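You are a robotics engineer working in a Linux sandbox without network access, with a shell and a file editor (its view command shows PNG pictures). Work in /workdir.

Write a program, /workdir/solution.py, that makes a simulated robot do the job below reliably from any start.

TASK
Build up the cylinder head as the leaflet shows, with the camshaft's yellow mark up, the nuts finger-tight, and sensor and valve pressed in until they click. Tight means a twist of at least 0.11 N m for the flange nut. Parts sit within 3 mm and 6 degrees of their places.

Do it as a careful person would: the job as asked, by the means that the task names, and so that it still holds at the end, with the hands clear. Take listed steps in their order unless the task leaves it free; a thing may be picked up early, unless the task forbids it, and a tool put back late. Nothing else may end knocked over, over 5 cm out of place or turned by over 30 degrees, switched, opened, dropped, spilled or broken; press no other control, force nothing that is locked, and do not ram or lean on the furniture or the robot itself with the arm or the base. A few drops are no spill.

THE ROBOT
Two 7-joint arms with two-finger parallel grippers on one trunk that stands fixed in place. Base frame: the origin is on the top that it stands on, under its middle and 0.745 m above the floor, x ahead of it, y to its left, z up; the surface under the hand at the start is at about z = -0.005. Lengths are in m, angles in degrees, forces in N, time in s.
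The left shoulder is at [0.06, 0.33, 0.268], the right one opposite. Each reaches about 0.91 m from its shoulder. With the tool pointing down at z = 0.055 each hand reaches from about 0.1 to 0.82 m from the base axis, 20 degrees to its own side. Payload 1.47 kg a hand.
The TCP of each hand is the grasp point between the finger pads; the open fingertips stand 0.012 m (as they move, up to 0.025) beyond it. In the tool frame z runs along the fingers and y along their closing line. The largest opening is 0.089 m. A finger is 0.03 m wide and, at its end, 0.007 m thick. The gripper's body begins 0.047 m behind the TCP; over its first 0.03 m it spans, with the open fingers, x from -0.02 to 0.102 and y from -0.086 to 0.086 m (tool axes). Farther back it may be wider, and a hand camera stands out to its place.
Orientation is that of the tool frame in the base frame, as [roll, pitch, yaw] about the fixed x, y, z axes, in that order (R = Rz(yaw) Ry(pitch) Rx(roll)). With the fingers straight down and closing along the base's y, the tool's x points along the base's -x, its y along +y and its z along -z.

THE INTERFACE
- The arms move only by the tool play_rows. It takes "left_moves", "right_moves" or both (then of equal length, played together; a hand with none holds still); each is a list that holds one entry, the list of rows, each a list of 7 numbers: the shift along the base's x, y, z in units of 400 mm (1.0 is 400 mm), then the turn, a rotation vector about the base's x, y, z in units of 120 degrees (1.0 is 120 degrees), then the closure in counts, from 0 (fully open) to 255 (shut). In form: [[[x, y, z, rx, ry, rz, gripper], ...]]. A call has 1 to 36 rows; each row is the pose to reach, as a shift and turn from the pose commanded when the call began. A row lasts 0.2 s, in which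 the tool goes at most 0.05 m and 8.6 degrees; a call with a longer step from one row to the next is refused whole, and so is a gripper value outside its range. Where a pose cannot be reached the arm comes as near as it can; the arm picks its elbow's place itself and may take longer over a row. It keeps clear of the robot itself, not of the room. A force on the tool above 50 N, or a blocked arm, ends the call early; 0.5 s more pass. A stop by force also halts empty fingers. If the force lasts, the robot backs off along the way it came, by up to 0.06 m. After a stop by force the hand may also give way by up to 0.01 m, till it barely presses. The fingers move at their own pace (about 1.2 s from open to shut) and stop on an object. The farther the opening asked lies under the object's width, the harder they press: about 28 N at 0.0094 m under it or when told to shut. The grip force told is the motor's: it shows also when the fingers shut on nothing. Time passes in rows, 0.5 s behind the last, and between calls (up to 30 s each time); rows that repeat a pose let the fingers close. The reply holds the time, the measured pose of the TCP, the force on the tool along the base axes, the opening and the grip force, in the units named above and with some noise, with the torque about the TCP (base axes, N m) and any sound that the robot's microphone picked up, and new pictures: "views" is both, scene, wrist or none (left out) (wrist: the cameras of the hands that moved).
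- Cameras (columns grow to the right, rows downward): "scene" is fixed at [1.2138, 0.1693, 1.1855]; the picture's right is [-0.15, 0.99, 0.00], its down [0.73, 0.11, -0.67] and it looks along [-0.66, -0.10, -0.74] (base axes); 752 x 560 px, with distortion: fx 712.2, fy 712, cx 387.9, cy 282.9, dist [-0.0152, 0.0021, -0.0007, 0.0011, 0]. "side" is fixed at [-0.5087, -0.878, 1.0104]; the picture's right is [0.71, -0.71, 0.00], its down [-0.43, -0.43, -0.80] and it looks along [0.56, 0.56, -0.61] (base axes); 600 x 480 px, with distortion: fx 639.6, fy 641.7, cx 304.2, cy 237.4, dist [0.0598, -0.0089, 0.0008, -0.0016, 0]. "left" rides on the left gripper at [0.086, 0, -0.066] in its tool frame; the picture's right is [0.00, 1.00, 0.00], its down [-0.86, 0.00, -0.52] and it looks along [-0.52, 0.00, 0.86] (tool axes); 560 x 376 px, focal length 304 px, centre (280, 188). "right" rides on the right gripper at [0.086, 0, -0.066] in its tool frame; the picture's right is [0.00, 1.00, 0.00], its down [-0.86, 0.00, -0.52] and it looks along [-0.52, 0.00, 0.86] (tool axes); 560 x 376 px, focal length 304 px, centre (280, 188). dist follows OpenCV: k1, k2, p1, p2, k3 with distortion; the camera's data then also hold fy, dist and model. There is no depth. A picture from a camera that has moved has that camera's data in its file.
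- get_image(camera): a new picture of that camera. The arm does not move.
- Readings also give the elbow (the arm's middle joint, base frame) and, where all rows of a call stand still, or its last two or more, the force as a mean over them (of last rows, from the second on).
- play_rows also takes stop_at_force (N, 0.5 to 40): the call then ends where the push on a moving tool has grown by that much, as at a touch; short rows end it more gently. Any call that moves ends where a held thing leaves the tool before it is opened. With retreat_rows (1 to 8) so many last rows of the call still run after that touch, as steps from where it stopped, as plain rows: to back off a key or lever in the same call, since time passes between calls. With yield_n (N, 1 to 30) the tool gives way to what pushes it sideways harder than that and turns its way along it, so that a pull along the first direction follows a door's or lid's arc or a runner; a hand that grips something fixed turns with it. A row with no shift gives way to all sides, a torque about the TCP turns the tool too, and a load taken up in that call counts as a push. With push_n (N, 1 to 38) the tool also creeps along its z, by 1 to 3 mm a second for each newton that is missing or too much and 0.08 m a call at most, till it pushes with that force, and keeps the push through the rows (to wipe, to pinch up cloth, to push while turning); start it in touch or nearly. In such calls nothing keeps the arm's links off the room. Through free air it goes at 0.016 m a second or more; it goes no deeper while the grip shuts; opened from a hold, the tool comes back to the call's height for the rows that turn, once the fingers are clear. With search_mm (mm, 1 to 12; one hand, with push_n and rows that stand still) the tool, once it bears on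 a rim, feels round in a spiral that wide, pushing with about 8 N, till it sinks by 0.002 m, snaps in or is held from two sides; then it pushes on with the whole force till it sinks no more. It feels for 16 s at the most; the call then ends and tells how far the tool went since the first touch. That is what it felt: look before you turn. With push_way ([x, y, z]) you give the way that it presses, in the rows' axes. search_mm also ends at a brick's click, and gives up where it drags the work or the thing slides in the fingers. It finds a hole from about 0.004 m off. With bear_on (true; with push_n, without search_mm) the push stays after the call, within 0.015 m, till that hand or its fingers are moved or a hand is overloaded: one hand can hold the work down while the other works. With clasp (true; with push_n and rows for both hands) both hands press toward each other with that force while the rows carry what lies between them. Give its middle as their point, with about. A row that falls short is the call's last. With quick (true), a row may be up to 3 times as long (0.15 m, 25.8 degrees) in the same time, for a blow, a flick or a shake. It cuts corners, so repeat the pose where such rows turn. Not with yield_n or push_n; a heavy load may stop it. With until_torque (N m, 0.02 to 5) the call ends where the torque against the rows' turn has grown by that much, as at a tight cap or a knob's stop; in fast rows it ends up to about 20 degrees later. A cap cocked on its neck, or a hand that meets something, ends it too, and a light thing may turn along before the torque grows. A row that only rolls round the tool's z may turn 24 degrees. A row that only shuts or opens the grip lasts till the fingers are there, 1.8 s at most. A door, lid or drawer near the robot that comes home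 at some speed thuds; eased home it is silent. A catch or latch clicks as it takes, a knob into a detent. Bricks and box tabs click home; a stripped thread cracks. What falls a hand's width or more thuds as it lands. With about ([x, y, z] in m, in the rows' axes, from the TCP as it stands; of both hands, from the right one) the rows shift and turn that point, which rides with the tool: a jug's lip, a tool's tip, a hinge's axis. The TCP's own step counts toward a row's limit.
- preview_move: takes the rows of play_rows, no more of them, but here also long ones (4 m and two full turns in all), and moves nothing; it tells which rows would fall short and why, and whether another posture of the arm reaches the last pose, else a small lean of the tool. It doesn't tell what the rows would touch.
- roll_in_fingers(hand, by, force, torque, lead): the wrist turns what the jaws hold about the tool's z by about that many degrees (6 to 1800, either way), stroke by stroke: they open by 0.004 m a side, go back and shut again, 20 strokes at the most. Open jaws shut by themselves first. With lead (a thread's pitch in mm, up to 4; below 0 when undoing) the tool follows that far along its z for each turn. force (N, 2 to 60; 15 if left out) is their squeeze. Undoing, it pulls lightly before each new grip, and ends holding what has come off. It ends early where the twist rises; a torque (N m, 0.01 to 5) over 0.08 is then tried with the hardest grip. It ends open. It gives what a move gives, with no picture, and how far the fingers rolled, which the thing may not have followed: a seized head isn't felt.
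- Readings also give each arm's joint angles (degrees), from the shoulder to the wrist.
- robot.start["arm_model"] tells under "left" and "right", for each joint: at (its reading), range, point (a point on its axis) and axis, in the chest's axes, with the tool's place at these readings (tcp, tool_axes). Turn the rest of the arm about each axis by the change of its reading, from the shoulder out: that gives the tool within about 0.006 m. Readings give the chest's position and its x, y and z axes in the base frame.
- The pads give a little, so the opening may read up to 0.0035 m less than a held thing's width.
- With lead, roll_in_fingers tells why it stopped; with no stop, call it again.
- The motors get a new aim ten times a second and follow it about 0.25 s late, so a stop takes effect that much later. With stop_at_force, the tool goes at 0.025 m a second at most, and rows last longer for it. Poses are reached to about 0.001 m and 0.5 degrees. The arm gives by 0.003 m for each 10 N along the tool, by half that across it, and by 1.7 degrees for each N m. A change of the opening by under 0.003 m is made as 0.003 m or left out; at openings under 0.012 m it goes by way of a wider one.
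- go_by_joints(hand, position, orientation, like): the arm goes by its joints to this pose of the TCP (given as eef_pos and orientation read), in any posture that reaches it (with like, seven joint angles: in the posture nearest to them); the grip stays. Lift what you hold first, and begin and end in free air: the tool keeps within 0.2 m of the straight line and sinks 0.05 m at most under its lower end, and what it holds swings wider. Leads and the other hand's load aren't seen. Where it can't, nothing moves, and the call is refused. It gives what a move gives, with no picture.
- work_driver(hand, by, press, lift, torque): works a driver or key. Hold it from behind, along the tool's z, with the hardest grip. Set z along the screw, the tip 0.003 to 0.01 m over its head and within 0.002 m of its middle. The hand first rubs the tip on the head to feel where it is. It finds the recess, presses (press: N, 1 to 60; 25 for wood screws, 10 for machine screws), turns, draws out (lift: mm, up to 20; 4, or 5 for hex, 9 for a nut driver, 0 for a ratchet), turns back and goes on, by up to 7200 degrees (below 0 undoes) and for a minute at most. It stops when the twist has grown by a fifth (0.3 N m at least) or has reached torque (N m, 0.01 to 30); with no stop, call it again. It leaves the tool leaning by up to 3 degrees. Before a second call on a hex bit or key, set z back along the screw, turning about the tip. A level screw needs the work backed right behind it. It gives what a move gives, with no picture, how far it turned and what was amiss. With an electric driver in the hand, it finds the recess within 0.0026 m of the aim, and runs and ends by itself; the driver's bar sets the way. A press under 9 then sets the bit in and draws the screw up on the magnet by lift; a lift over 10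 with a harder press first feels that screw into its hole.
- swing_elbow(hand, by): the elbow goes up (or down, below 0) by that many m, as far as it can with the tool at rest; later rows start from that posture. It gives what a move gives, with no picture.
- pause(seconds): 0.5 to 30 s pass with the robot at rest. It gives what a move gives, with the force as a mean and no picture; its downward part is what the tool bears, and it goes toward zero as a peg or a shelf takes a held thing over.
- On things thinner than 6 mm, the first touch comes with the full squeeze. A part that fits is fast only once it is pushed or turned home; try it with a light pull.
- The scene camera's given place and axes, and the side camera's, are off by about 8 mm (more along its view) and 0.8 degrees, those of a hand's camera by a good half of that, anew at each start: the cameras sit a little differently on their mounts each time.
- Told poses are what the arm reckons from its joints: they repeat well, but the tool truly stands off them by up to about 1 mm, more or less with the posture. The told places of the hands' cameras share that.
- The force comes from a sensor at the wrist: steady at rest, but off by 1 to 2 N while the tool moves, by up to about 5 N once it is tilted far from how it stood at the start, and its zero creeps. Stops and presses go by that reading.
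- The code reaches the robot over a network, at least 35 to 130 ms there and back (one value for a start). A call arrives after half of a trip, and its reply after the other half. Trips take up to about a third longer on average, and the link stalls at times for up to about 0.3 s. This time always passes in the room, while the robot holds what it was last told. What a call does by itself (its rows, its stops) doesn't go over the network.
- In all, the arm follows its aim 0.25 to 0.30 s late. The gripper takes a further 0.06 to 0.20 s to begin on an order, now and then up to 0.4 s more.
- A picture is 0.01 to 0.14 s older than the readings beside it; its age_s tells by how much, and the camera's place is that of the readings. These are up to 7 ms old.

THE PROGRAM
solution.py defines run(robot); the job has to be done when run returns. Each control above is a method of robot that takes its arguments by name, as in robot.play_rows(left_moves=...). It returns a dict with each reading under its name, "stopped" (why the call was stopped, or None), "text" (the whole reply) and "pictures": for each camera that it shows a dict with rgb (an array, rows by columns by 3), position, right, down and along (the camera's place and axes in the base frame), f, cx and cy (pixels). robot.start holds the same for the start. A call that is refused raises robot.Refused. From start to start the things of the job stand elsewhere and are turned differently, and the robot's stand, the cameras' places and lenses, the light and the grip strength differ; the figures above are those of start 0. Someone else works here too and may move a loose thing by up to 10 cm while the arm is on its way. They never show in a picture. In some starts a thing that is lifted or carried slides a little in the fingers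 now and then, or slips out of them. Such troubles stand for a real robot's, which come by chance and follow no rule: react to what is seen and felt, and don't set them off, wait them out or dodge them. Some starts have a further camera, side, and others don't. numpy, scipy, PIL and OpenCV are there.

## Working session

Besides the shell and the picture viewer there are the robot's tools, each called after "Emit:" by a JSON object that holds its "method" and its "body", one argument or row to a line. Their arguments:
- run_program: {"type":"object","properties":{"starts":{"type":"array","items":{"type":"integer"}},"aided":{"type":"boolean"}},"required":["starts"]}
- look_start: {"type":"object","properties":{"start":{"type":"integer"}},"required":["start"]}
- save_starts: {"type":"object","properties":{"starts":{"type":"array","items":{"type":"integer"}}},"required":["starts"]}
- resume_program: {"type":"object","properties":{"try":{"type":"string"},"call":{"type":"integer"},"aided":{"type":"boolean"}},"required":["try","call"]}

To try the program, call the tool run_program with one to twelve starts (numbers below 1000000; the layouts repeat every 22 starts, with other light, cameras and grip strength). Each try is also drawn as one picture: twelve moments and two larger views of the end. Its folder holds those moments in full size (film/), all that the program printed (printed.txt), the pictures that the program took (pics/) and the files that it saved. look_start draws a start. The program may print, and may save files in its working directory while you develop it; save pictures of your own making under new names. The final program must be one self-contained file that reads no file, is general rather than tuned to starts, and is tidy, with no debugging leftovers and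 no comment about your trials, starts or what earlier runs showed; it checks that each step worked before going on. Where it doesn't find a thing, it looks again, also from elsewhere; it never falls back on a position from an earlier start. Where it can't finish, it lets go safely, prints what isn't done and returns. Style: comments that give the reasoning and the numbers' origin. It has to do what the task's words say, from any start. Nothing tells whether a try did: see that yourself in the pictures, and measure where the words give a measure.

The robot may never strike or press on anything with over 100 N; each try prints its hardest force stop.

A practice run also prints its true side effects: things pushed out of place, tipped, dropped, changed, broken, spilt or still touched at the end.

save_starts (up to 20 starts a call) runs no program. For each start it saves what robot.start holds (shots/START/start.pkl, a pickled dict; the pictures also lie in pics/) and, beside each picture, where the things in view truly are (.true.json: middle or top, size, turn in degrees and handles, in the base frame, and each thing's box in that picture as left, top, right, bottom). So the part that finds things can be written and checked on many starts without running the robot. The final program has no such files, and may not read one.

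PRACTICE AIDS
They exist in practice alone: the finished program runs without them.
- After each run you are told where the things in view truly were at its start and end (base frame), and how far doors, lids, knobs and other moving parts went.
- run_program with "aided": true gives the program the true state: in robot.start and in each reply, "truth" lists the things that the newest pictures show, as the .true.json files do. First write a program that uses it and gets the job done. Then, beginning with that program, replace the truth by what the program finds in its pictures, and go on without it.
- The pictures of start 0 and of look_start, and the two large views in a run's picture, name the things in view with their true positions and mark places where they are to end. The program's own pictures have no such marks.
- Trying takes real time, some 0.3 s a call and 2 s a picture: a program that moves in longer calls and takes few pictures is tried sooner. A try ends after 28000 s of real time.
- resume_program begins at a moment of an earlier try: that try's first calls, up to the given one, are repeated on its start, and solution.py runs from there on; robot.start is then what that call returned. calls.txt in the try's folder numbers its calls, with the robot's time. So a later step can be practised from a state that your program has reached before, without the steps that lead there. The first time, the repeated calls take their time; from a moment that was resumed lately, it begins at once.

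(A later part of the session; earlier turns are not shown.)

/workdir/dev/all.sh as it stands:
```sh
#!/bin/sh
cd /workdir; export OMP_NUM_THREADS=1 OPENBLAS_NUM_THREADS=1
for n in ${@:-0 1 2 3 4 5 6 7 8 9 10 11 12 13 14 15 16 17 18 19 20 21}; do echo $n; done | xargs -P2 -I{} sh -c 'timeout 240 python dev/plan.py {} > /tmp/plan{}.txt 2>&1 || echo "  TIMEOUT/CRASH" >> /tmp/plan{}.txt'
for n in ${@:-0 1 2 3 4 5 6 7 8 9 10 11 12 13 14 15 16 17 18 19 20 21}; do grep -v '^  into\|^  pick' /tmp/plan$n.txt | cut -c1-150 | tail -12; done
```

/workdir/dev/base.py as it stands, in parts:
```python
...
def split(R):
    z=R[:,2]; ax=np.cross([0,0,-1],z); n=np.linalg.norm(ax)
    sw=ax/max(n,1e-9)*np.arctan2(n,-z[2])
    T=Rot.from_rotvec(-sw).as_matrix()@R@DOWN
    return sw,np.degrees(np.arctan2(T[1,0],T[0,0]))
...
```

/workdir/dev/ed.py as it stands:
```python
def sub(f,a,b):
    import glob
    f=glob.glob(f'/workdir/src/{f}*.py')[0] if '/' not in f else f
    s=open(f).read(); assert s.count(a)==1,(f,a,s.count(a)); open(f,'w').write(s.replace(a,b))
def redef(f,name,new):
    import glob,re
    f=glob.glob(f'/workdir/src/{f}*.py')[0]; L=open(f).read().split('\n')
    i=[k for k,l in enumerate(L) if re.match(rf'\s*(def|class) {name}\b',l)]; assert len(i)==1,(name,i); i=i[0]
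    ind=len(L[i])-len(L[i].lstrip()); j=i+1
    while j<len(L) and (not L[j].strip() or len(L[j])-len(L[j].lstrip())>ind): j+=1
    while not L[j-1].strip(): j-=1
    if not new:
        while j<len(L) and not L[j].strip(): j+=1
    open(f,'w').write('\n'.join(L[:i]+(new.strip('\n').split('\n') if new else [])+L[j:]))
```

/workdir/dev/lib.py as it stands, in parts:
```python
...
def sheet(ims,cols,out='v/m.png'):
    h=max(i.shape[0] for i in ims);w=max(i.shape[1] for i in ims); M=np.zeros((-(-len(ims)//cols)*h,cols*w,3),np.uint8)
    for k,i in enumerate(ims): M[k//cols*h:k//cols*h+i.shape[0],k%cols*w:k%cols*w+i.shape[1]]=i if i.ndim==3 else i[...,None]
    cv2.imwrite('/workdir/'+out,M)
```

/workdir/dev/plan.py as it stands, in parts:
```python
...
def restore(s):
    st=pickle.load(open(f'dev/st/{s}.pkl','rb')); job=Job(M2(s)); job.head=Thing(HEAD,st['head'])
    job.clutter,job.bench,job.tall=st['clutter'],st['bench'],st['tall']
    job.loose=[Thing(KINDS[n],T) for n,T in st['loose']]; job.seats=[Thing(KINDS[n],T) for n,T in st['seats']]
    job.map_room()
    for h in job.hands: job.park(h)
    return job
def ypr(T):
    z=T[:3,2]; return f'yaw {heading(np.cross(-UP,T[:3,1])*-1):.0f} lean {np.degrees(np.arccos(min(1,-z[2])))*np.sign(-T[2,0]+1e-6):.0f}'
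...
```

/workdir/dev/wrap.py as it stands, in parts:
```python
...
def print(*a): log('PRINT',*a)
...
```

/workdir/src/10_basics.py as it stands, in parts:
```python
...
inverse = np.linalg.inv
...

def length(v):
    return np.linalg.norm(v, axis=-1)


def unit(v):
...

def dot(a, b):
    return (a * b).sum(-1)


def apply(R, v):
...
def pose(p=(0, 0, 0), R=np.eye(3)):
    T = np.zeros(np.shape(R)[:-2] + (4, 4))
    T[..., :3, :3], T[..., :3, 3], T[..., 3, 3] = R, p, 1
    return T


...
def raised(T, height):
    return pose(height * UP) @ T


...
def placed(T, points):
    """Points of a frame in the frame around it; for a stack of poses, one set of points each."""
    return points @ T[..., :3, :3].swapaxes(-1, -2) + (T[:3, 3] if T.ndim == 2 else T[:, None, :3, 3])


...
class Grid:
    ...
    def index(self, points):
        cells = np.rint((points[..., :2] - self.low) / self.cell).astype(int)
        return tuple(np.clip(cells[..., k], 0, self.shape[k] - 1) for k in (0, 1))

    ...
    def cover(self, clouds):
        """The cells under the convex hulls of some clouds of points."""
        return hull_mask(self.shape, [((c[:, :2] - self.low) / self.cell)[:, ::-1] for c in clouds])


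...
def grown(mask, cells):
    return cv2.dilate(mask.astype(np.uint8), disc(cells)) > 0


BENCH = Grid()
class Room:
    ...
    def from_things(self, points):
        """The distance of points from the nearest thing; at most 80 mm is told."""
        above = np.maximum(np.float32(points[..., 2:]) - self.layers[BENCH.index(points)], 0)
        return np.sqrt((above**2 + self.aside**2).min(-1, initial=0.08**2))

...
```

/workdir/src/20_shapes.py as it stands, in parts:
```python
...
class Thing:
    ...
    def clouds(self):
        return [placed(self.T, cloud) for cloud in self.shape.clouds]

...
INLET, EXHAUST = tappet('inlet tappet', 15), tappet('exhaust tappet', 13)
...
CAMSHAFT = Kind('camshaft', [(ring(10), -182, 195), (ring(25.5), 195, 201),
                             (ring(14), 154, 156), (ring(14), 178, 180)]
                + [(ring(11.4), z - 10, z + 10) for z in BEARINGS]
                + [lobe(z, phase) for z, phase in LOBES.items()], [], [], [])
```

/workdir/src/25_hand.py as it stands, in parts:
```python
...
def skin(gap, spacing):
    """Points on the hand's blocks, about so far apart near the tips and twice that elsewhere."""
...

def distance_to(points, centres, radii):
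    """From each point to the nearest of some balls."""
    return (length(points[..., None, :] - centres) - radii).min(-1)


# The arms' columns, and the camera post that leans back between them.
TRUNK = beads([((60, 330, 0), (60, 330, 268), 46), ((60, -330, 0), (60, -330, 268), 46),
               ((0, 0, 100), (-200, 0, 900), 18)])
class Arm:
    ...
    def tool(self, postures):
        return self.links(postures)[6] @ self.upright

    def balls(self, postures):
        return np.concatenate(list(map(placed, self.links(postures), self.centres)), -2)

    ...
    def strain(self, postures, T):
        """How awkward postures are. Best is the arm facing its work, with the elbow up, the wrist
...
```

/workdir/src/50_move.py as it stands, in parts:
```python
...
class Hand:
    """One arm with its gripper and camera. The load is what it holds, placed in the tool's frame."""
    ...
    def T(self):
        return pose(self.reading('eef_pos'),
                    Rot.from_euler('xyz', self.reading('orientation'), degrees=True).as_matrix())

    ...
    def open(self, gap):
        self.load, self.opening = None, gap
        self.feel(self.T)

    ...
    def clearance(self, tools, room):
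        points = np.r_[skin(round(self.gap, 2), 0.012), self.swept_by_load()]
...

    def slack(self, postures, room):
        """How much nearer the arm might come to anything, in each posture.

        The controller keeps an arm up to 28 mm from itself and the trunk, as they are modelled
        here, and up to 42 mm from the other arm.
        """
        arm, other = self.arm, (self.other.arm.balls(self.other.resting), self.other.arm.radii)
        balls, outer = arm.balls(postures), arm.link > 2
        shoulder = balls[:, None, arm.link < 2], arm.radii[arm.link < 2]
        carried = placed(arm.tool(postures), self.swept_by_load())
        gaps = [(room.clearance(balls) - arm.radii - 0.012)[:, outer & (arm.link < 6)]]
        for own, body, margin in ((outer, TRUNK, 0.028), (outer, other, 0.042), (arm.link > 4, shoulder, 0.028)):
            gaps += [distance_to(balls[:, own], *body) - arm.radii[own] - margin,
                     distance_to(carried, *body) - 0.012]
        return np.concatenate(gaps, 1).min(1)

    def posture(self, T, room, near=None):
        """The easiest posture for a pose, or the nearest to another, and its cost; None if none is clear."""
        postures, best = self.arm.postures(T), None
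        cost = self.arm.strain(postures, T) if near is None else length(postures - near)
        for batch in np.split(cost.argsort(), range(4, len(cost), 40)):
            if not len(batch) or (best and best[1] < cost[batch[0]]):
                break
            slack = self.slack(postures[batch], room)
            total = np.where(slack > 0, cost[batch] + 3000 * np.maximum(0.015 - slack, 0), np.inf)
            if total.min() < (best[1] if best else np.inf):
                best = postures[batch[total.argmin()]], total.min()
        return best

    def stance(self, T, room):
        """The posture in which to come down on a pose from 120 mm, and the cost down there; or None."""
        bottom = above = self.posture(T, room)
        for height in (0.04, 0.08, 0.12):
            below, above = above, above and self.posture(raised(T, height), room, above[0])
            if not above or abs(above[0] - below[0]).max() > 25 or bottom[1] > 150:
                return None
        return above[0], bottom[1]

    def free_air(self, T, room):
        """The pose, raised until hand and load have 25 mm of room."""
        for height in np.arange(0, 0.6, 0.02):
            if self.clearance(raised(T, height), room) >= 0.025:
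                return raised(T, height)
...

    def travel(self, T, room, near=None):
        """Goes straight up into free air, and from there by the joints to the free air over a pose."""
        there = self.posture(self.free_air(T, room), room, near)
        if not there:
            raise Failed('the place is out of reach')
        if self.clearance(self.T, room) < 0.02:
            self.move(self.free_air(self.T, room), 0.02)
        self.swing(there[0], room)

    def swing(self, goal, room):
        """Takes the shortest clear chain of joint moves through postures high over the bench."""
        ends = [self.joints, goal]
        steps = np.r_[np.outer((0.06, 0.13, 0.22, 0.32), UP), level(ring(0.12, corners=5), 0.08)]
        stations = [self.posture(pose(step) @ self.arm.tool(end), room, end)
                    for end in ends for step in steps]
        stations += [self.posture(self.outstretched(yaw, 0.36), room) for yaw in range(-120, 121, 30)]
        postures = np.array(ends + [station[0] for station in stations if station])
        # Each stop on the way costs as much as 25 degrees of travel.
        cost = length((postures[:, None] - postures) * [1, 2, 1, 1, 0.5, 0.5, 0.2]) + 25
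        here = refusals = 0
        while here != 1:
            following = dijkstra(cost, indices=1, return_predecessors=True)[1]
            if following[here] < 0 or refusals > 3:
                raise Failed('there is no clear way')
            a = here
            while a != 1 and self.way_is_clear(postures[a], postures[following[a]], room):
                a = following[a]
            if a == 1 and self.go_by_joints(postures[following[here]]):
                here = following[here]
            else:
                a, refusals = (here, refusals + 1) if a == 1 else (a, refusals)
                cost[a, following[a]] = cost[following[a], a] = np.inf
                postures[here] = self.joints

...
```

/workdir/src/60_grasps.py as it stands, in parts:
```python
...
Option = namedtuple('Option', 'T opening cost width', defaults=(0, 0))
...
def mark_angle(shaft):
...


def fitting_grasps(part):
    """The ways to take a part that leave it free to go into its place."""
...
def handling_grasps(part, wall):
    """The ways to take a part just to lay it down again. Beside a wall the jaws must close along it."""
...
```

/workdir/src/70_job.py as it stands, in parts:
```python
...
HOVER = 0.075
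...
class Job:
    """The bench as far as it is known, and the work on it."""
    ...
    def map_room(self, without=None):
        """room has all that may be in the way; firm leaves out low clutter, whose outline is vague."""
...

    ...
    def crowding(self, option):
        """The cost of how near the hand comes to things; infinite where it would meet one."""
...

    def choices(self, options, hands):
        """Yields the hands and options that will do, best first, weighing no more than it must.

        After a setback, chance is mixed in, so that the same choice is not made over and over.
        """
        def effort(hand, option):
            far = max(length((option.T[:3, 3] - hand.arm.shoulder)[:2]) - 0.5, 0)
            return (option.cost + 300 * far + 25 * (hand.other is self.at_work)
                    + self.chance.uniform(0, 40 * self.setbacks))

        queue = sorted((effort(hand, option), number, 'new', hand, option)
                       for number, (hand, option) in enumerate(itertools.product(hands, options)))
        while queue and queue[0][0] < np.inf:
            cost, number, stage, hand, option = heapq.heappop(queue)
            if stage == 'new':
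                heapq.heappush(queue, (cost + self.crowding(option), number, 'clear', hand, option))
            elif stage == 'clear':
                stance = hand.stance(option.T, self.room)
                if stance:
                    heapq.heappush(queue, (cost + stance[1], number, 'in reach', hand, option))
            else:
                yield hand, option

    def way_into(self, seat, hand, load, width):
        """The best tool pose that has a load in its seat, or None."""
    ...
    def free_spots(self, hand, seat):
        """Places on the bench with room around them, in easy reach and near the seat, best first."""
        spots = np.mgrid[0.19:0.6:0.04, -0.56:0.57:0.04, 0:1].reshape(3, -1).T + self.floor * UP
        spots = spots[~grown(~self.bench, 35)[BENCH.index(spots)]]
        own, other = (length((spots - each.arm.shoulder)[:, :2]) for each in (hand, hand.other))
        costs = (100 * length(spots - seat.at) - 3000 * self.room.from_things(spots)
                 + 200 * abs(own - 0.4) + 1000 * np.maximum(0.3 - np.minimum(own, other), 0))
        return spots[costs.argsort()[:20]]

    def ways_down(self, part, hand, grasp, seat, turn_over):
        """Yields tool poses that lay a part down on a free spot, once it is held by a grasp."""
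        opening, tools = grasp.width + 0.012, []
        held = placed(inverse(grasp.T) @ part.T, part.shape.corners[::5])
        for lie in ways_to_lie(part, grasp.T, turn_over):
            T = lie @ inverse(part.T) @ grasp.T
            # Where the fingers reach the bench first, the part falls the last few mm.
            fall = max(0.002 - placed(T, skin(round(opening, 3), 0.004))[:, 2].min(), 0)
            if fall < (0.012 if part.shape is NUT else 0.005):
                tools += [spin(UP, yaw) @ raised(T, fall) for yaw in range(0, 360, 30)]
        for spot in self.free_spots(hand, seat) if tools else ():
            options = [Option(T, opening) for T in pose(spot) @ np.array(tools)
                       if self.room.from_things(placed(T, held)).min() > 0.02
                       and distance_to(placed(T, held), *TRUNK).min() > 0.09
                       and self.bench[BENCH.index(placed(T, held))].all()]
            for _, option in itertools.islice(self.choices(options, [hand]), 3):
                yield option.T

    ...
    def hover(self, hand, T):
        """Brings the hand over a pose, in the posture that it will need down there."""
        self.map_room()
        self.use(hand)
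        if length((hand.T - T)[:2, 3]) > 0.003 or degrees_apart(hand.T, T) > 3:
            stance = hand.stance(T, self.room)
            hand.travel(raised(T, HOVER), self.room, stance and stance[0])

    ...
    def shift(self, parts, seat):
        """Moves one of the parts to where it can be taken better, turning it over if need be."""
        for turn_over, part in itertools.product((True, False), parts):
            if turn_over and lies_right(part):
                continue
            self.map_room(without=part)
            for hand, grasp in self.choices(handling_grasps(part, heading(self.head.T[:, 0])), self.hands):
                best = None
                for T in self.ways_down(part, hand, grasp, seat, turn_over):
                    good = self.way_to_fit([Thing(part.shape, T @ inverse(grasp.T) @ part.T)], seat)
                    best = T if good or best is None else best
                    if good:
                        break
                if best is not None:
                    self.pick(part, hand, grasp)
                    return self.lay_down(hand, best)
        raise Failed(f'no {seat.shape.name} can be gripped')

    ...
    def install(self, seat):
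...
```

```bash
cd /workdir; sleep 200; for n in 16 17 18 19 20 21; do grep -v '^  into\|^  pick' /tmp/plan$n.txt | cut -c1-150 | tail -12; done; cat /tmp/plan12.txt | tail -22; grep -B4 -A2 FAILED /tmp/plan11.txt /tmp/plan13.txt
```

```text
layout 16
  LAY exhaust tappet [0.551 0.16  0.023] yaw -15 lean 31
  LAY camshaft [0.55  0.204 0.026] yaw 90 lean 0
  LAY bearing cap [ 0.39  -0.124  0.019] yaw -95 lean 42
  LAY flange nut [ 0.4   -0.113  0.018] yaw 38 lean 0
  LAY flange nut [ 0.39  -0.121  0.023] yaw -57 lean 31
  FAILED valve [0.344 0.234 0.118] the place is out of reach
  cpu 73 {'J': 87, 'r': 359}
layout 17
  LAY exhaust tappet [0.475 0.035 0.029] yaw -45 lean 42
  FAILED camshaft [0.322 0.004 0.138] no camshaft can be gripped
  LAY bearing cap [ 0.468 -0.041  0.025] yaw 29 lean 31
  LAY bearing cap [ 0.473 -0.037  0.03 ] yaw 47 lean 31
  LAY bearing cap [ 0.476 -0.044  0.025] yaw 149 lean -20
  LAY flange nut [ 0.47  -0.052  0.025] yaw -92 lean 0
  LAY flange nut [ 0.471 -0.049  0.025] yaw -84 lean 0
  LAY flange nut [ 0.472 -0.036  0.029] yaw 63 lean 42
  LAY valve [0.47  0.034 0.029] yaw -87 lean 42
  LAY sensor [0.471 0.047 0.025] yaw 86 lean 0
  cpu 89 {'J': 100, 'r': 411}
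layout 18
  LAY inlet tappet [0.47  0.524 0.025] yaw 90 lean 31
  LAY exhaust tappet [0.474 0.524 0.024] yaw 45 lean 20
  LAY camshaft [ 0.274 -0.477  0.028] yaw -0 lean -10
  LAY bearing cap [0.47  0.521 0.02 ] yaw 66 lean 31
  cpu 84 {'J': 96, 'r': 367}
layout 19
  LAY inlet tappet [0.353 0.403 0.028] yaw 45 lean 31
  LAY exhaust tappet [0.554 0.036 0.028] yaw -45 lean 20
  LAY flange nut [ 0.418 -0.443  0.024] yaw -164 lean 0
  LAY flange nut [ 0.424 -0.451  0.024] yaw 61 lean 0
  LAY flange nut [ 0.554 -0.16   0.026] yaw 6 lean 9
  LAY flange nut [ 0.429 -0.437  0.028] yaw -79 lean 20
  LAY flange nut [ 0.43  -0.441  0.028] yaw -106 lean 31
  cpu 97 {'J': 102, 'r': 402}
layout 20
  LAY inlet tappet [0.56  0.27  0.022] yaw -45 lean 20
  LAY exhaust tappet [0.553 0.277 0.023] yaw -45 lean 31
  LAY camshaft [0.545 0.276 0.026] yaw -90 lean -20
  LAY bearing cap [ 0.391 -0.361  0.019] yaw -40 lean 31
  LAY flange nut [ 0.388 -0.117  0.023] yaw -51 lean 20
  LAY sensor [ 0.196 -0.049  0.021] yaw -58 lean 9
  cpu 91 {'J': 109, 'r': 392}
  pick bearing cap [ 0.408 -0.335  0.008] right yaw -0 lean 0 open+ 12 crowd 3
  into yaw -3 lean 0 crowd 10 [ 78.  -1. -35. 127.  -1.  54.  46.] cpu 29
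  pick bearing cap [ 0.309 -0.286  0.008] right yaw -75 lean 0 open+ 12 crowd 0
  into yaw 177 lean 0 crowd 91 [  55.   23.   -1.   95.    0.   62. -123.] cpu 30
  pick bearing cap [ 0.497 -0.066  0.008] right yaw 32 lean 0 open+ 12 crowd 7
  into yaw -3 lean 0 crowd 5 [ 24. -19.  -1. 145.  -1.  54.  26.] cpu 32
  pick flange nut [ 0.328 -0.376  0.001] right yaw -127 lean 0 open+ 12 crowd 0
  into yaw -3 lean 0 crowd 18 [ 47.  -5.  -2. 129.  -0.  56.  48.] cpu 33
  pick flange nut [ 0.256 -0.16   0.001] right yaw 173 lean 0 open+ 12 crowd 0
  into yaw 177 lean 0 crowd 18 [ 102.    3.  -61.  122.    3.   57. -139.] cpu 35
  pick flange nut [ 0.449 -0.402  0.001] right yaw 121 lean 0 open+ 12 crowd 0
  into yaw 177 lean 0 crowd 16 [  58.   20.   -1.   97.    0.   62. -121.] cpu 36
  pick flange nut [ 0.493 -0.308  0.001] left yaw -175 lean 31 open+ 12 crowd 5
  FAILED flange nut [0.419 0.14  0.168] the place is out of reach
  pick flange nut [ 0.493 -0.308  0.001] left yaw -175 lean 31 open+ 12 crowd 5
  FAILED flange nut [ 0.356 -0.191  0.168] the place is out of reach
  pick flange nut [ 0.493 -0.308  0.001] left yaw -175 lean 31 open+ 12 crowd 5
  FAILED flange nut [ 0.404 -0.193  0.168] the place is out of reach
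  FAILED valve [0.348 0.06  0.123] survey
  pick sensor [0.506 0.032 0.009] right yaw 114 lean -45 open+ 12 crowd 0
  into yaw 147 lean 45 crowd 0 [ 57.  -9.   8. 149. -52.  60. -47.] cpu 46
  cpu 47 {'J': 80, 'r': 277}
/tmp/plan11.txt-  LAY exhaust tappet [ 0.582 -0.075  0.025] yaw -30 lean 0
/tmp/plan11.txt-  pick exhaust tappet [ 0.59  -0.08   0.011] right yaw -120 lean 0 open+ 12 crowd 0
/tmp/plan11.txt-  into yaw -83 lean 0 crowd 58 [  7. -12.   2. 146.   0.  46.  91.] cpu 42
/tmp/plan11.txt-  pick camshaft [0.159 0.033 0.017] right yaw 100 lean 0 open+ 12 crowd 0
/tmp/plan11.txt:  FAILED camshaft [ 0.406 -0.141  0.138] there is no clear way
/tmp/plan11.txt-  pick bearing cap [ 0.453 -0.537  0.011] right yaw 86 lean 0 open+ 12 crowd 0
/tmp/plan11.txt-  into yaw 7 lean 0 crowd 8 [ 29. -12.  -0. 138.  -0.  53.  22.] cpu 48
--
/tmp/plan13.txt-  pick exhaust tappet [ 0.55 -0.08  0.01] right yaw 135 lean 0 open+ 12 crowd 0
/tmp/plan13.txt-  into yaw 91 lean 0 crowd 29 [ 56.  18.  -1. 109.   0.  52. -37.] cpu 162
/tmp/plan13.txt-  pick camshaft [ 0.177 -0.17   0.016] left yaw 86 lean 10 open+ 12 crowd 0
/tmp/plan13.txt-  LAY camshaft [0.513 0.196 0.032] yaw 90 lean 10
/tmp/plan13.txt:  FAILED camshaft [ 0.374 -0.029  0.137] there is no clear way
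/tmp/plan13.txt-  pick bearing cap [ 0.397 -0.356  0.01 ] right yaw 60 lean 0 open+ 12 crowd 0
/tmp/plan13.txt-  into yaw -179 lean 0 crowd 6 [  36.   -3.    8.  129.    1.   54. -138.] cpu 168
/tmp/plan13.txt-  pick bearing cap [ 0.365 -0.236  0.01 ] right yaw -89 lean 31 open+ 12 crowd 0
/tmp/plan13.txt-  LAY bearing cap [ 0.554 -0.078  0.025] yaw 31 lean 31
/tmp/plan13.txt-  pick bearing cap [ 0.55 -0.08  0.01] right yaw -31 lean 0 open+ 12 crowd 0
/tmp/plan13.txt-  into yaw -179 lean 0 crowd 88 [  57.   20.   -0.  100.    0.   60. -125.] cpu 174
/tmp/plan13.txt:  FAILED bearing cap [ 0.378 -0.196  0.151] no bearing cap can be gripped
/tmp/plan13.txt-  pick flange nut [ 0.309 -0.347  0.003] right yaw -129 lean 0 open+ 12 crowd 0
/tmp/plan13.txt-  into yaw 1 lean 0 crowd 16 [ 49.  -7.  -3. 132.  -0.  56.  45.] cpu 177
```

```bash
cd /workdir; cat > dev/top.py <<'EOF'
import sys
args=sys.argv[1:]; __name__='x'; sys.argv=['x','0','0']; exec(open('dev/plan.py').read())
def top(job):
    h=job.room.layers[...,0].clip(0,.3)/.3; im=cv2.applyColorMap(np.uint8(np.sqrt(h)*255),cv2.COLORMAP_TURBO); im[~job.bench]//=2
    for p in job.loose:
        m=BENCH.cover(p.clouds()); im[m&~(~grown(~m,1))]=255
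    return cv2.resize(im[::-1,::-1][30:-40,20:-20],None,fx=1,fy=1,interpolation=cv2.INTER_NEAREST)
ims=[]
for n in args:
    ims+= [top(restore(int(n))), cv2.resize(cv2.imread(glob.glob(f'shots/{n}/pics/*scene.png')[0])[::-1,::-1][20:440],None,fx=1,fy=1)]
sheet(ims,2)
EOF
timeout 200 python dev/top.py 12 13 17
```

```text
(no output)
```

View /workdir/v/m.png

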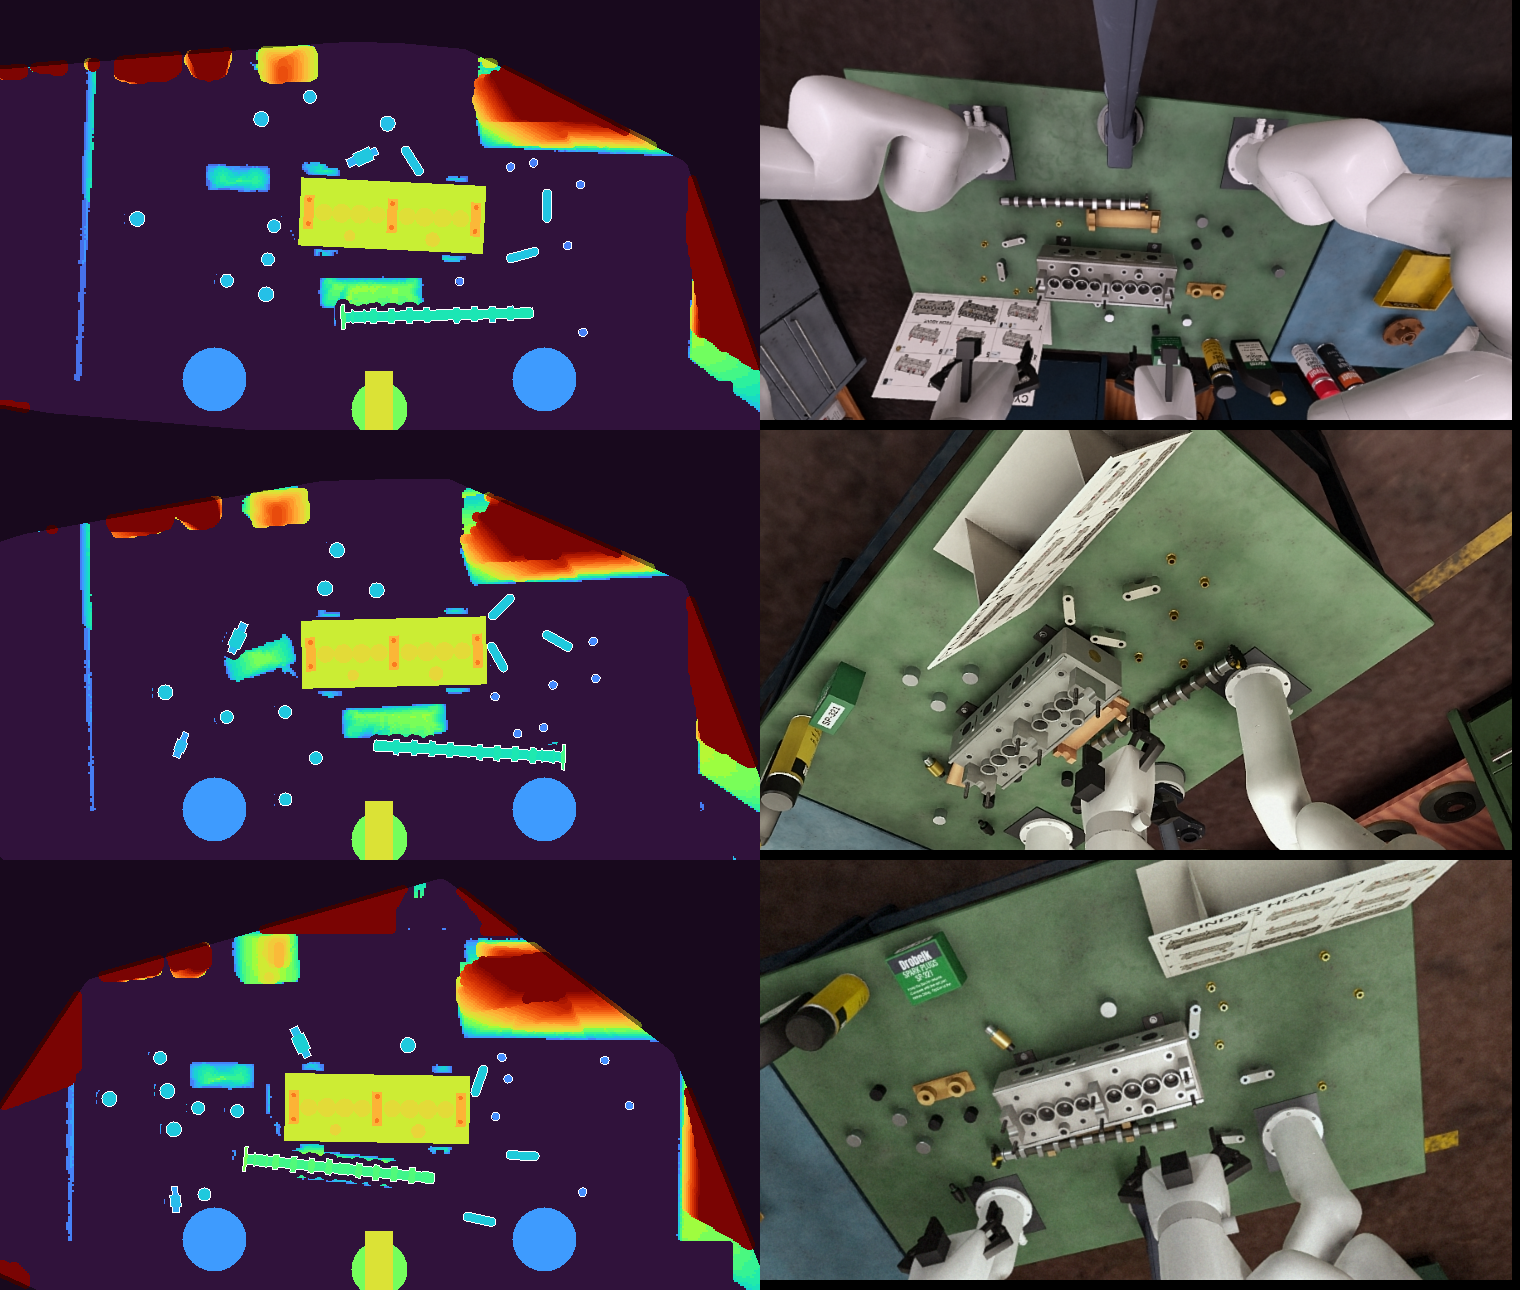

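```bash
cd /workdir; cat > /tmp/d.py <<'EOF'
import sys
__name__='x'; sys.argv=['x','0','0']; exec(open('dev/plan.py').read())
job=restore(17); p=[p for p in job.loose if p.shape is CAMSHAFT][0]; job.loose=[q for q in job.loose if q.shape not in(INLET,EXHAUST)]
job.map_room(without=p); print(p.at, placed(inverse(job.head.T),p.at), mark_angle(p))
for g in fitting_grasps(p)+handling_grasps(p,0):
    sh=skin(round(g.opening,3),.004); P=placed(g.T,sh); f=job.firm.from_things(P)
    c=job.crowding(g)
    if abs(g.T[2,0])<.01 and g.opening-g.width<.01: print(ypr(g.T),round(g.T[2,1],2),mm if 0 else '',g.width,'crowd',round(c,1),sh[f.argmin()],f.min().round(4),[ (h.posture(g.T,job.room) or [0,0])[1] for h in job.hands],[bool(h.stance(g.T,job.room)) for h in job.hands])
for hand,g in itertools.islice(job.choices(handling_grasps(p,0),job.hands),3):
    print(hand.side,ypr(g.T),len(list(job.ways_down(p,hand,g,job.seats[8],False))))
    print(job.free_spots(hand,job.seats[8])[:,:2].tolist())
EOF
timeout 300 python /tmp/d.py
```

```text
[0.201  0.0713 0.0362] [-0.1221  0.0647 -0.0602] -6.761562878132709
yaw 84 lean 7 0.12  0.031 crowd inf [-0.008   0.06   -0.0419] 0.0 [np.float64(47.17125673770487), np.float64(4.333873454707233)] [True, True]
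yaw -96 lean 7 -0.12  0.031 crowd inf [-0.008  -0.06   -0.0419] 0.0 [np.float64(35.25678775810581), np.float64(92.18932299794504)] [True, True]
yaw 84 lean 40 0.64  0.0228 crowd 21.2 [-0.037  -0.05   -0.1135] 0.02 [np.float64(41.45801173062703), np.float64(22.16830563425025)] [True, False]
yaw 84 lean 30 0.5  0.0228 crowd 26.7 [-0.037  -0.05   -0.1135] 0.0266 [np.float64(36.81891276387388), np.float64(19.418461136214276)] [True, True]
yaw 84 lean 20 0.34  0.0228 crowd 37.9 [0.0116 0.028  0.0157] 0.02 [np.float64(73.48999606816125), np.float64(13.477903146556333)] [True, False]
yaw 84 lean 10 0.17  0.0228 crowd 44.0 [ 0.008   0.056  -0.0413] 0.0078 [np.float64(55.499779930302964), np.float64(7.847810225612113)] [True, True]
yaw 84 lean 0 0.0  0.0228 crowd inf [-0.008   0.056  -0.0413] 0.0 [np.float64(0.5671232824760593), np.float64(1.3922203107952038)] [True, False]
yaw 84 lean 10 -0.17  0.0228 crowd inf [-0.01    0.048  -0.0413] 0.0 [np.float64(5.310917862460279), np.float64(6.080126057802398)] [True, True]
yaw 84 lean 20 -0.34  0.0228 crowd inf [-0.01    0.0414 -0.0413] 0.0 [np.float64(8.597607573625702), np.float64(10.632218136636384)] [True, True]
yaw 84 lean 30 -0.5  0.0228 crowd inf [-0.01    0.0348 -0.0413] 0.0 [0, 0] [False, False]
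yaw 84 lean 40 -0.64  0.0228 crowd inf [-0.0033  0.037  -0.0253] 0.0 [0, 0] [False, False]
yaw -96 lean 40 0.64  0.0228 crowd inf [-0.01   -0.037  -0.0253] 0.0 [0, 0] [False, False]
yaw -96 lean 30 0.5  0.0228 crowd inf [-0.01   -0.048  -0.0413] 0.0 [0, 0] [False, False]
yaw -96 lean 20 0.34  0.0228 crowd inf [-0.01   -0.048  -0.0413] 0.0 [np.float64(8.616362192372105), np.float64(10.644143625412415)] [True, True]
yaw -96 lean 10 0.17  0.0228 crowd inf [-0.01   -0.048  -0.0413] 0.0 [np.float64(5.3059666868606), np.float64(6.086602062252179)] [True, True]
yaw -96 lean 0 0.0  0.0228 crowd inf [-0.008  -0.056  -0.0413] 0.0 [np.float64(0.583633995944959), np.float64(50.886943881163475)] [True, False]
yaw -96 lean 10 -0.17  0.0228 crowd 44.0 [-0.008  -0.056  -0.0413] 0.0078 [np.float64(19.115511389407548), np.float64(85.16227890494596)] [True, False]
yaw -96 lean 20 -0.34  0.0228 crowd 37.9 [-0.0155 -0.028   0.0157] 0.02 [np.float64(31.28239745684149), np.float64(28.171516259043432)] [True, False]
yaw -96 lean 30 -0.5  0.0228 crowd 26.7 [ 0.037   0.05   -0.1135] 0.0266 [np.float64(36.70949596324951), np.float64(19.36119857491357)] [True, True]
yaw -96 lean 40 -0.64  0.0228 crowd 21.2 [ 0.037   0.0423 -0.1062] 0.02 [np.float64(41.70352220007814), np.float64(22.21030554789766)] [True, False]
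right yaw 84 lean 10 0
[[0.47000000000000003, -0.040000000000000036], [0.47000000000000003, 0.0], [0.51, -0.040000000000000036], [0.47000000000000003, 0.039999999999999925], [0.51, 0.0], [0.51, 0.039999999999999925], [0.55, -0.040000000000000036], [0.55, 0.0], [0.51, 0.07999999999999996], [0.35, -0.36000000000000004], [0.55, 0.039999999999999925], [0.5900000000000001, -0.040000000000000036], [0.5900000000000001, 0.0], [0.55, 0.07999999999999996], [0.5900000000000001, 0.039999999999999925], [0.5900000000000001, 0.07999999999999996], [0.47000000000000003, -0.08000000000000007], [0.51, -0.08000000000000007], [0.39, -0.36000000000000004], [0.55, -0.08000000000000007]]
left yaw -96 lean 10 0
[[0.47000000000000003, 0.039999999999999925], [0.47000000000000003, 0.0], [0.51, 0.07999999999999996], [0.51, 0.039999999999999925], [0.47000000000000003, -0.040000000000000036], [0.51, 0.0], [0.55, 0.07999999999999996], [0.51, -0.040000000000000036], [0.55, 0.039999999999999925], [0.55, 0.0], [0.5900000000000001, 0.07999999999999996], [0.55, -0.040000000000000036], [0.5900000000000001, 0.039999999999999925], [0.5900000000000001, 0.0], [0.5900000000000001, -0.040000000000000036], [0.51, 0.31999999999999995], [0.51, 0.36], [0.51, 0.3999999999999999], [0.47000000000000003, -0.08000000000000007], [0.51, 0.43999999999999995]]
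right yaw -96 lean 30 0
[[0.47000000000000003, -0.040000000000000036], [0.47000000000000003, 0.0], [0.51, -0.040000000000000036], [0.47000000000000003, 0.039999999999999925], [0.51, 0.0], [0.51, 0.039999999999999925], [0.55, -0.040000000000000036], [0.55, 0.0], [0.51, 0.07999999999999996], [0.35, -0.36000000000000004], [0.55, 0.039999999999999925], [0.5900000000000001, -0.040000000000000036], [0.5900000000000001, 0.0], [0.55, 0.07999999999999996], [0.5900000000000001, 0.039999999999999925], [0.5900000000000001, 0.07999999999999996], [0.47000000000000003, -0.08000000000000007], [0.51, -0.08000000000000007], [0.39, -0.36000000000000004], [0.55, -0.08000000000000007]]
```

```bash
cd /workdir && cat > /tmp/e.py <<'EOF'
exec(open('dev/ed.py').read())
redef('50','stance','''
    def stance(self, T, room):
        """The posture in which to come down on a pose from free air, and the cost down there; or None."""
        bottom = above = self.posture(T, room)
        if not bottom or bottom[1] > 150:
            return None
        top = (self.free_air(raised(T, 0.12), room) - T)[2, 3]
        for height in np.arange(0.04, top + 0.03, 0.04):
            below, above = above, self.posture(raised(T, height), room, above[0])
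            if not above or length(self.arm.balls(above[0]) - self.arm.balls(below[0])).max() > 0.08:
                return None
        return above[0], bottom[1]
''')
sub('70','return spots[costs.argsort()[:20]]','return spots[costs.argsort()]')
sub('70','''            options = [Option(T, opening) for T in pose(spot) @ np.array(tools)
                       if self.room.from_things(placed(T, held)).min() > 0.02
                       and distance_to(placed(T, held), *TRUNK).min() > 0.09
                       and self.bench[BENCH.index(placed(T, held))].all()]''','''            options = [Option(T, opening) for T in pose(spot) @ np.array(tools)
                       if self.room.from_things(placed(T, held)).min() > 0.02
                       and self.bench[BENCH.index(placed(T, held))].all()
                       and distance_to(placed(T, held), *TRUNK).min() > 0.09]''')
sub('70','for T in self.ways_down(part, hand, grasp, seat, turn_over):','for T in itertools.islice(self.ways_down(part, hand, grasp, seat, turn_over), 24):')
EOF
python /tmp/e.py; sed -i 's/timeout 240 python/timeout 240 python -u/' dev/all.sh; dev/all.sh 1 8; tail -4 /tmp/plan1.txt /tmp/plan8.txt
```

```text
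layout 1
  LAY inlet tappet [0.547 0.132 0.022] yaw 105 lean 9
  LAY inlet tappet [0.552 0.119 0.023] yaw -15 lean 20
  LAY bearing cap [0.55  0.008 0.024] yaw 88 lean 42
  LAY flange nut [ 0.39  -0.241  0.024] yaw -82 lean 31
  LAY flange nut [ 0.39  -0.237  0.023] yaw -82 lean 20
  cpu 112 {'J': 91, 'r': 375}
layout 8
  LAY inlet tappet [0.518 0.32  0.024] yaw 0 lean 20
  LAY exhaust tappet [0.517 0.316 0.025] yaw -30 lean 42
  LAY bearing cap [ 0.431 -0.396  0.025] yaw 81 lean 31
  LAY flange nut [ 0.439 -0.209  0.023] yaw -43 lean 9
  LAY flange nut [ 0.422 -0.213  0.021] yaw -123 lean 0
  LAY flange nut [ 0.437 -0.186  0.023] yaw 65 lean 9
  LAY valve [ 0.189 -0.041  0.021] yaw -133 lean 0
  LAY sensor [ 0.191 -0.048  0.023] yaw -85 lean 9
  cpu 107 {'J': 117, 'r': 414}tail: option used in invalid context -- 4
```

```bash
cd /workdir && export OMP_NUM_THREADS=1 OPENBLAS_NUM_THREADS=1; (timeout 500 python -m cProfile -o /tmp/prof dev/plan.py 1 > /dev/null; python -c "
import pstats; pstats.Stats('/tmp/prof').sort_stats('cumtime').print_stats(32)" | cut -c1-140 | tail -38) & (for n in 11 16; do timeout 250 python -u dev/plan.py $n | grep -B3 'FAILED\|cpu.*{'; done); wait
```

```text
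  pick exhaust tappet [ 0.59  -0.08   0.011] right yaw -120 lean 0 open+ 12 crowd 0
  into yaw -83 lean 0 crowd 58 [  7. -12.   2. 146.   0.  46.  91.] cpu 42
  pick camshaft [0.159 0.033 0.017] right yaw 100 lean 0 open+ 12 crowd 0
  FAILED camshaft [ 0.406 -0.141  0.138] there is no clear way
--
  LAY sensor [ 0.434 -0.441  0.02 ] yaw -54 lean 0
  pick sensor [ 0.43  -0.44   0.011] right yaw 36 lean -35 open+ 12 crowd 0
  into yaw 142 lean 55 crowd 4 [ 43. -18.  10. 162. -66.  60. -42.] cpu 103
  cpu 103 {'J': 111, 'r': 421}
   Ordered by: cumulative time
   List reduced from 2723 to 32 due to restriction <32>

   ncalls  tottime  percall  cumtime  percall filename:lineno(function)
    542/1    0.006    0.000  123.397  123.397 {built-in method builtins.exec}
        1    0.001    0.001  123.397  123.397 dev/plan.py:1(<module>)
       20    0.001    0.000  122.012    6.101 /workdir/src/70_job.py:437(install)
       20    0.001    0.000  106.749    5.337 /workdir/src/70_job.py:339(fetch)
    13583    0.548    0.000   89.568    0.007 /workdir/src/50_move.py:127(posture)
      244    0.078    0.000   81.632    0.335 /workdir/src/70_job.py:167(choices)
     6332    0.061    0.000   75.747    0.012 /workdir/src/50_move.py:140(stance)
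        5    0.025    0.005   68.605   13.721 /workdir/src/70_job.py:321(shift)
    15859    1.287    0.000   49.568    0.003 /workdir/src/50_move.py:111(slack)
    13958    7.827    0.001   40.777    0.003 /workdir/src/25_hand.py:109(postures)
    95214   14.152    0.000   37.723    0.000 /workdir/src/25_hand.py:52(distance_to)
       30    0.004    0.000   31.286    1.043 /workdir/src/70_job.py:199(way_to_fit)
  2055828   30.853    0.000   30.853    0.000 {method 'reduce' of 'numpy.ufunc' objects}
   321682    0.273    0.000   23.778    0.000 /workdir/src/10_basics.py:39(length)
       52    0.002    0.000   23.649    0.455 /workdir/src/70_job.py:237(hover)
   307082    1.361    0.000   21.054    0.000 /workdir/src/10_basics.py:61(angle_about)
       58    0.002    0.000   18.067    0.311 /workdir/src/50_move.py:159(travel)
       58    0.030    0.001   17.726    0.306 /workdir/src/50_move.py:168(swing)
      164    0.000    0.000   16.497    0.101 {built-in method builtins.next}
       25    0.001    0.000   16.481    0.659 dev/plan.py:25(pick)
      171    0.167    0.001   16.420    0.096 /workdir/src/70_job.py:40(map_room)
      343   13.330    0.039   16.290    0.047 /workdir/src/10_basics.py:152(__init__)
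       77    0.008    0.000   15.632    0.203 /workdir/src/70_job.py:190(way_into)
      122    0.000    0.000   15.585    0.128 /workdir/src/70_job.py:197(<genexpr>)
       25    0.002    0.000   14.082    0.563 /workdir/src/70_job.py:251(pick)
       20    0.000    0.000   11.162    0.558 dev/plan.py:36(bring)
       20    0.001    0.000   11.137    0.557 /workdir/src/70_job.py:357(bring)
    34147    4.000    0.000    9.525    0.000 /workdir/src/10_basics.py:161(from_things)
  1298482    2.657    0.000    9.253    0.000 /workdir/src/10_basics.py:47(dot)


  into yaw -140 lean 45 crowd 0 [ 53.  21.  12. 117. -93.  20. -72.] cpu 75
  pick sensor [0.211 0.516 0.004] left yaw 128 lean -35 open+ 12 crowd 0
  into yaw -140 lean 55 crowd 5 [ 45.   9.  30. 134. -54.  78. -33.] cpu 77
  cpu 78 {'J': 105, 'r': 394}
```

```bash
cd /workdir && cat > /tmp/e.py <<'EOF'
exec(open('dev/ed.py').read())
redef('25','distance_to','''
def distance_to(points, centres, radii):
    """From each point to the nearest of some balls; points and centres may both be stacks."""
    squares = (dot(points, points)[..., None] + dot(centres, centres)[..., None, :]
               - 2 * points @ centres.swapaxes(-1, -2))
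    return (np.sqrt(abs(squares)) - radii).min(-1)
''')
redef('10','dot','''
def dot(a, b):
    return np.einsum('...i,...i', a, b)
''')
redef('10','length','''
def length(v):
    return np.sqrt(dot(v, v))
''')
sub('50','shoulder = balls[:, None, arm.link < 2]','shoulder = balls[:, arm.link < 2]')
redef('50','posture','''
    def posture(self, T, room, near=None):
        """The easiest clear posture for a pose, or the nearest to another, and its cost."""
        postures, best = self.arm.postures(T), (None, np.inf)
        cost = self.arm.strain(postures, T) if near is None else length(postures - near)
        for batch in np.split(cost.argsort(), range(4, len(cost), 40)):
            if not len(batch) or best[1] < cost[batch[0]]:
                break
            slack = self.slack(postures[batch], room)
            total = np.where(slack > 0, cost[batch] + 3000 * np.maximum(0.015 - slack, 0), np.inf)
            if total.min() < best[1]:
                best = postures[batch[total.argmin()]], total.min()
        return best
''')
redef('50','stance','''
    def stance(self, T, room):
        """The posture in free air from which the arm gets smoothly down to a pose, or None."""
        below, cost = self.posture(T, room)
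        for height in np.arange(0.04, (self.free_air(raised(T, 0.12), room) - T)[2, 3] + 0.03, 0.04):
            above = self.posture(raised(T, height), room, below)[0] if cost < 150 else None
            if above is None or length(self.arm.balls(above) - self.arm.balls(below)).max() > 0.08:
                return None
            below = above
        return below
''')
sub('50','''        there = self.posture(self.free_air(T, room), room, near)
        if not there:''','''        there = self.posture(self.free_air(T, room), room, near)[0]
        if there is None:''')
sub('50','self.swing(there[0], room)','self.swing(there, room)')
sub('50','[station[0] for station in stations if station])','[posture for posture, cost in stations if cost < np.inf])')
sub('70','''            stance = hand.stance(T, self.room)
            hand.travel(raised(T, HOVER), self.room, stance and stance[0])''','''            hand.travel(raised(T, HOVER), self.room, hand.stance(T, self.room))''')
redef('70','choices','''
    def choices(self, options, hands):
        """Yields the hands and options that will do, best first, weighing no more than it must.

        After a setback, chance is mixed in, so that the same choice is not made over and over.
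        """
        def costs(hand, option):
            far = max(length((option.T[:3, 3] - hand.arm.shoulder)[:2]) - 0.5, 0)
            yield (option.cost + 300 * far + 25 * (hand.other is self.at_work)
                   + self.chance.uniform(0, 40 * self.setbacks))
            yield self.crowding(option)
            yield hand.posture(option.T, self.room)[1]
            yield np.inf if hand.stance(option.T, self.room) is None else 0

        queue = [(0, number, costs(*choice), choice)
                 for number, choice in enumerate(itertools.product(hands, options))]
        while queue and queue[0][0] < np.inf:
            cost, number, rest, choice = heapq.heappop(queue)
            more = next(rest, None)
            if more is None:
                yield choice
            else:
                heapq.heappush(queue, (cost + more, number, rest, choice))
''')
EOF
python /tmp/e.py; cat > /tmp/d.py <<'EOF'
import sys
N=int(sys.argv[1])
__name__='x'; sys.argv=['x','0']; exec(open('dev/plan.py').read())
job=restore(N); job.loose=[q for q in job.loose if q.shape not in(INLET,EXHAUST)]; job.fitted=job.seats[:8]
w=Hand.way_is_clear; n=[0]
def wc(s,a,b,room):
    P=np.linspace(a,b,3+int(abs(b-a).max()/2)); c=s.clearance(s.arm.tool(P),room); k=s.slack(P,room); n[0]+=1
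    if n[0]<25: print(a.round(),b.round(),s.arm.tool(a)[:3,3].round(2),s.arm.tool(b)[:3,3].round(2),'clear %.3f @%.1f slack %.3f @%.1f'%(c.min(),c.argmin()/len(P),k.min(),k.argmin()/len(P)))
    return w(s,a,b,room)
_p=Job.pick
def pk(s,*a): _p(s,*a); Hand.way_is_clear=wc
Job.pick=pk
job.install(job.seats[8])
EOF
timeout 200 python /tmp/d.py 11 2>&1 | tail -40
```

```text
[ 95. -10. -16. 127.  -3.  63. -20.] [ 27. -12.   8. 117.  -1.  76. -62.] [0.15 0.08 0.23] [ 0.4  -0.09  0.3 ] clear 0.005 @0.8 slack -0.008 @0.0
[ 95. -10. -16. 127.  -3.  63. -20.] [ 29. -11.   6. 106.  -1.  86. -62.] [0.15 0.08 0.23] [ 0.4  -0.09  0.36] clear 0.015 @0.6 slack -0.008 @0.0
[ 95. -10. -16. 127.  -3.  63. -20.] [ 34. -15.  15. 106.   2.  90. -48.] [0.15 0.08 0.23] [ 0.3  -0.02  0.38] clear 0.029 @0.0 slack -0.008 @0.0
[ 95. -10. -16. 127.  -3.  63. -20.] [ 60. -20.   0. 106.   0.  94.   0.] [0.15 0.08 0.23] [ 0.24 -0.02  0.42] clear 0.029 @0.0 slack -0.008 @0.0
[ 95. -10. -16. 127.  -3.  63. -20.] [ 86.  -4. -22. 108.  -2.  76. -36.] [0.15 0.08 0.23] [0.27 0.08 0.31] clear 0.029 @0.0 slack -0.008 @0.1
[ 95. -10. -16. 127.  -3.  63. -20.] [ 22. -14.  -3. 106.  -3.  89. -77.] [0.15 0.08 0.23] [ 0.44 -0.21  0.38] clear 0.009 @0.5 slack -0.008 @0.0
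[ 95. -10. -16. 127.  -3.  63. -20.] [ 30. -20.   0. 106.   0.  94.   0.] [0.15 0.08 0.23] [ 0.37 -0.15  0.42] clear 0.029 @0.0 slack -0.008 @0.0
[ 95. -10. -16. 127.  -3.  63. -20.] [ 29.  -8.   6.  91.  -1.  98. -62.] [0.15 0.08 0.23] [ 0.4  -0.09  0.43] clear 0.029 @0.0 slack -0.008 @0.0
[ 95. -10. -16. 127.  -3.  63. -20.] [ 96. -27.  -4. 129.  -2.  78.  -7.] [0.15 0.08 0.23] [0.05 0.01 0.31] clear 0.029 @0.0 slack -0.008 @0.1
[ 95. -10. -16. 127.  -3.  63. -20.] [ 93.  -7. -14.  88.  -2.  99. -21.] [0.15 0.08 0.23] [0.15 0.08 0.45] clear 0.029 @0.0 slack -0.035 @0.6
[ 95. -10. -16. 127.  -3.  63. -20.] [ 89. -33. -17. 132.  -9.  80. -24.] [0.15 0.08 0.23] [ 0.19 -0.03  0.31] clear 0.029 @0.0 slack -0.008 @0.0
[ 95. -10. -16. 127.  -3.  63. -20.] [ 29. -33.   4. 121.   0.  93. -64.] [0.15 0.08 0.23] [ 0.3  -0.16  0.38] clear 0.029 @0.0 slack -0.008 @0.0
[ 95. -10. -16. 127.  -3.  63. -20.] [ -0. -20.   0. 106.   0.  94.   0.] [0.15 0.08 0.23] [ 0.42 -0.33  0.42] clear 0.029 @0.0 slack -0.008 @0.0
[ 95. -10. -16. 127.  -3.  63. -20.] [ 35.  10.  10.  78.  -4.  93. -52.] [0.15 0.08 0.23] [0.44 0.02 0.38] clear 0.029 @0.0 slack -0.009 @0.0
[ 95. -10. -16. 127.  -3.  63. -20.] [ 42.   2.  -6.  63.  -2. 116. -62.] [0.15 0.08 0.23] [ 0.4  -0.09  0.52] clear 0.029 @0.0 slack -0.008 @0.0
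[ 95. -10. -16. 127.  -3.  63. -20.] [ 22.  10.   7.  79.  -3.  92. -68.] [0.15 0.08 0.23] [ 0.52 -0.09  0.38] clear 0.006 @0.5 slack -0.008 @0.0
[ 95. -10. -16. 127.  -3.  63. -20.] [ 89.   8. -14.  51.   2. 122. -24.] [0.15 0.08 0.23] [0.15 0.08 0.55] clear 0.029 @0.0 slack -0.043 @0.3
[ 95. -10. -16. 127.  -3.  63. -20.] [-30. -20.   0. 106.   0.  94.   0.] [0.15 0.08 0.23] [ 0.37 -0.51  0.42] clear 0.029 @0.0 slack -0.008 @0.0
[ 95. -10. -16. 127.  -3.  63. -20.] [-60. -20.   0. 106.   0.  94.   0.] [0.15 0.08 0.23] [ 0.24 -0.64  0.42] clear 0.013 @0.6 slack -0.008 @0.0
[ 95. -10. -16. 127.  -3.  63. -20.] [-90. -20.   0. 106.   0.  94.   0.] [0.15 0.08 0.23] [ 0.06 -0.69  0.42] clear 0.000 @0.5 slack -0.008 @0.0
[ 95. -10. -16. 127.  -3.  63. -20.] [-120.  -20.    0.  106.    0.   94.    0.] [0.15 0.08 0.23] [-0.12 -0.64  0.42] clear 0.000 @0.4 slack -0.008 @0.0
Traceback (most recent call last):
  File "/tmp/d.py", line 13, in <module>
    job.install(job.seats[8])
    ~~~~~~~~~~~^^^^^^^^^^^^^^
  File "/workdir/src/70_job.py", line 440, in install
    T = self.bring(seat, hand)
  File "<string>", line 37, in bring
  File "/workdir/src/70_job.py", line 361, in bring
    self.hover(hand, T)
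    ~~~~~~~~~~^^^^^^^^^
  File "/workdir/src/70_job.py", line 242, in hover
    hand.travel(raised(T, HOVER), self.room, hand.stance(T, self.room))
    ~~~~~~~~~~~^^^^^^^^^^^^^^^^^^^^^^^^^^^^^^^^^^^^^^^^^^^^^^^^^^^^^^^^
  File "/workdir/src/50_move.py", line 164, in travel
    self.swing(there, room)
    ~~~~~~~~~~^^^^^^^^^^^^^
  File "/workdir/src/50_move.py", line 180, in swing
    raise Failed('there is no clear way')
x.Failed: there is no clear way
```

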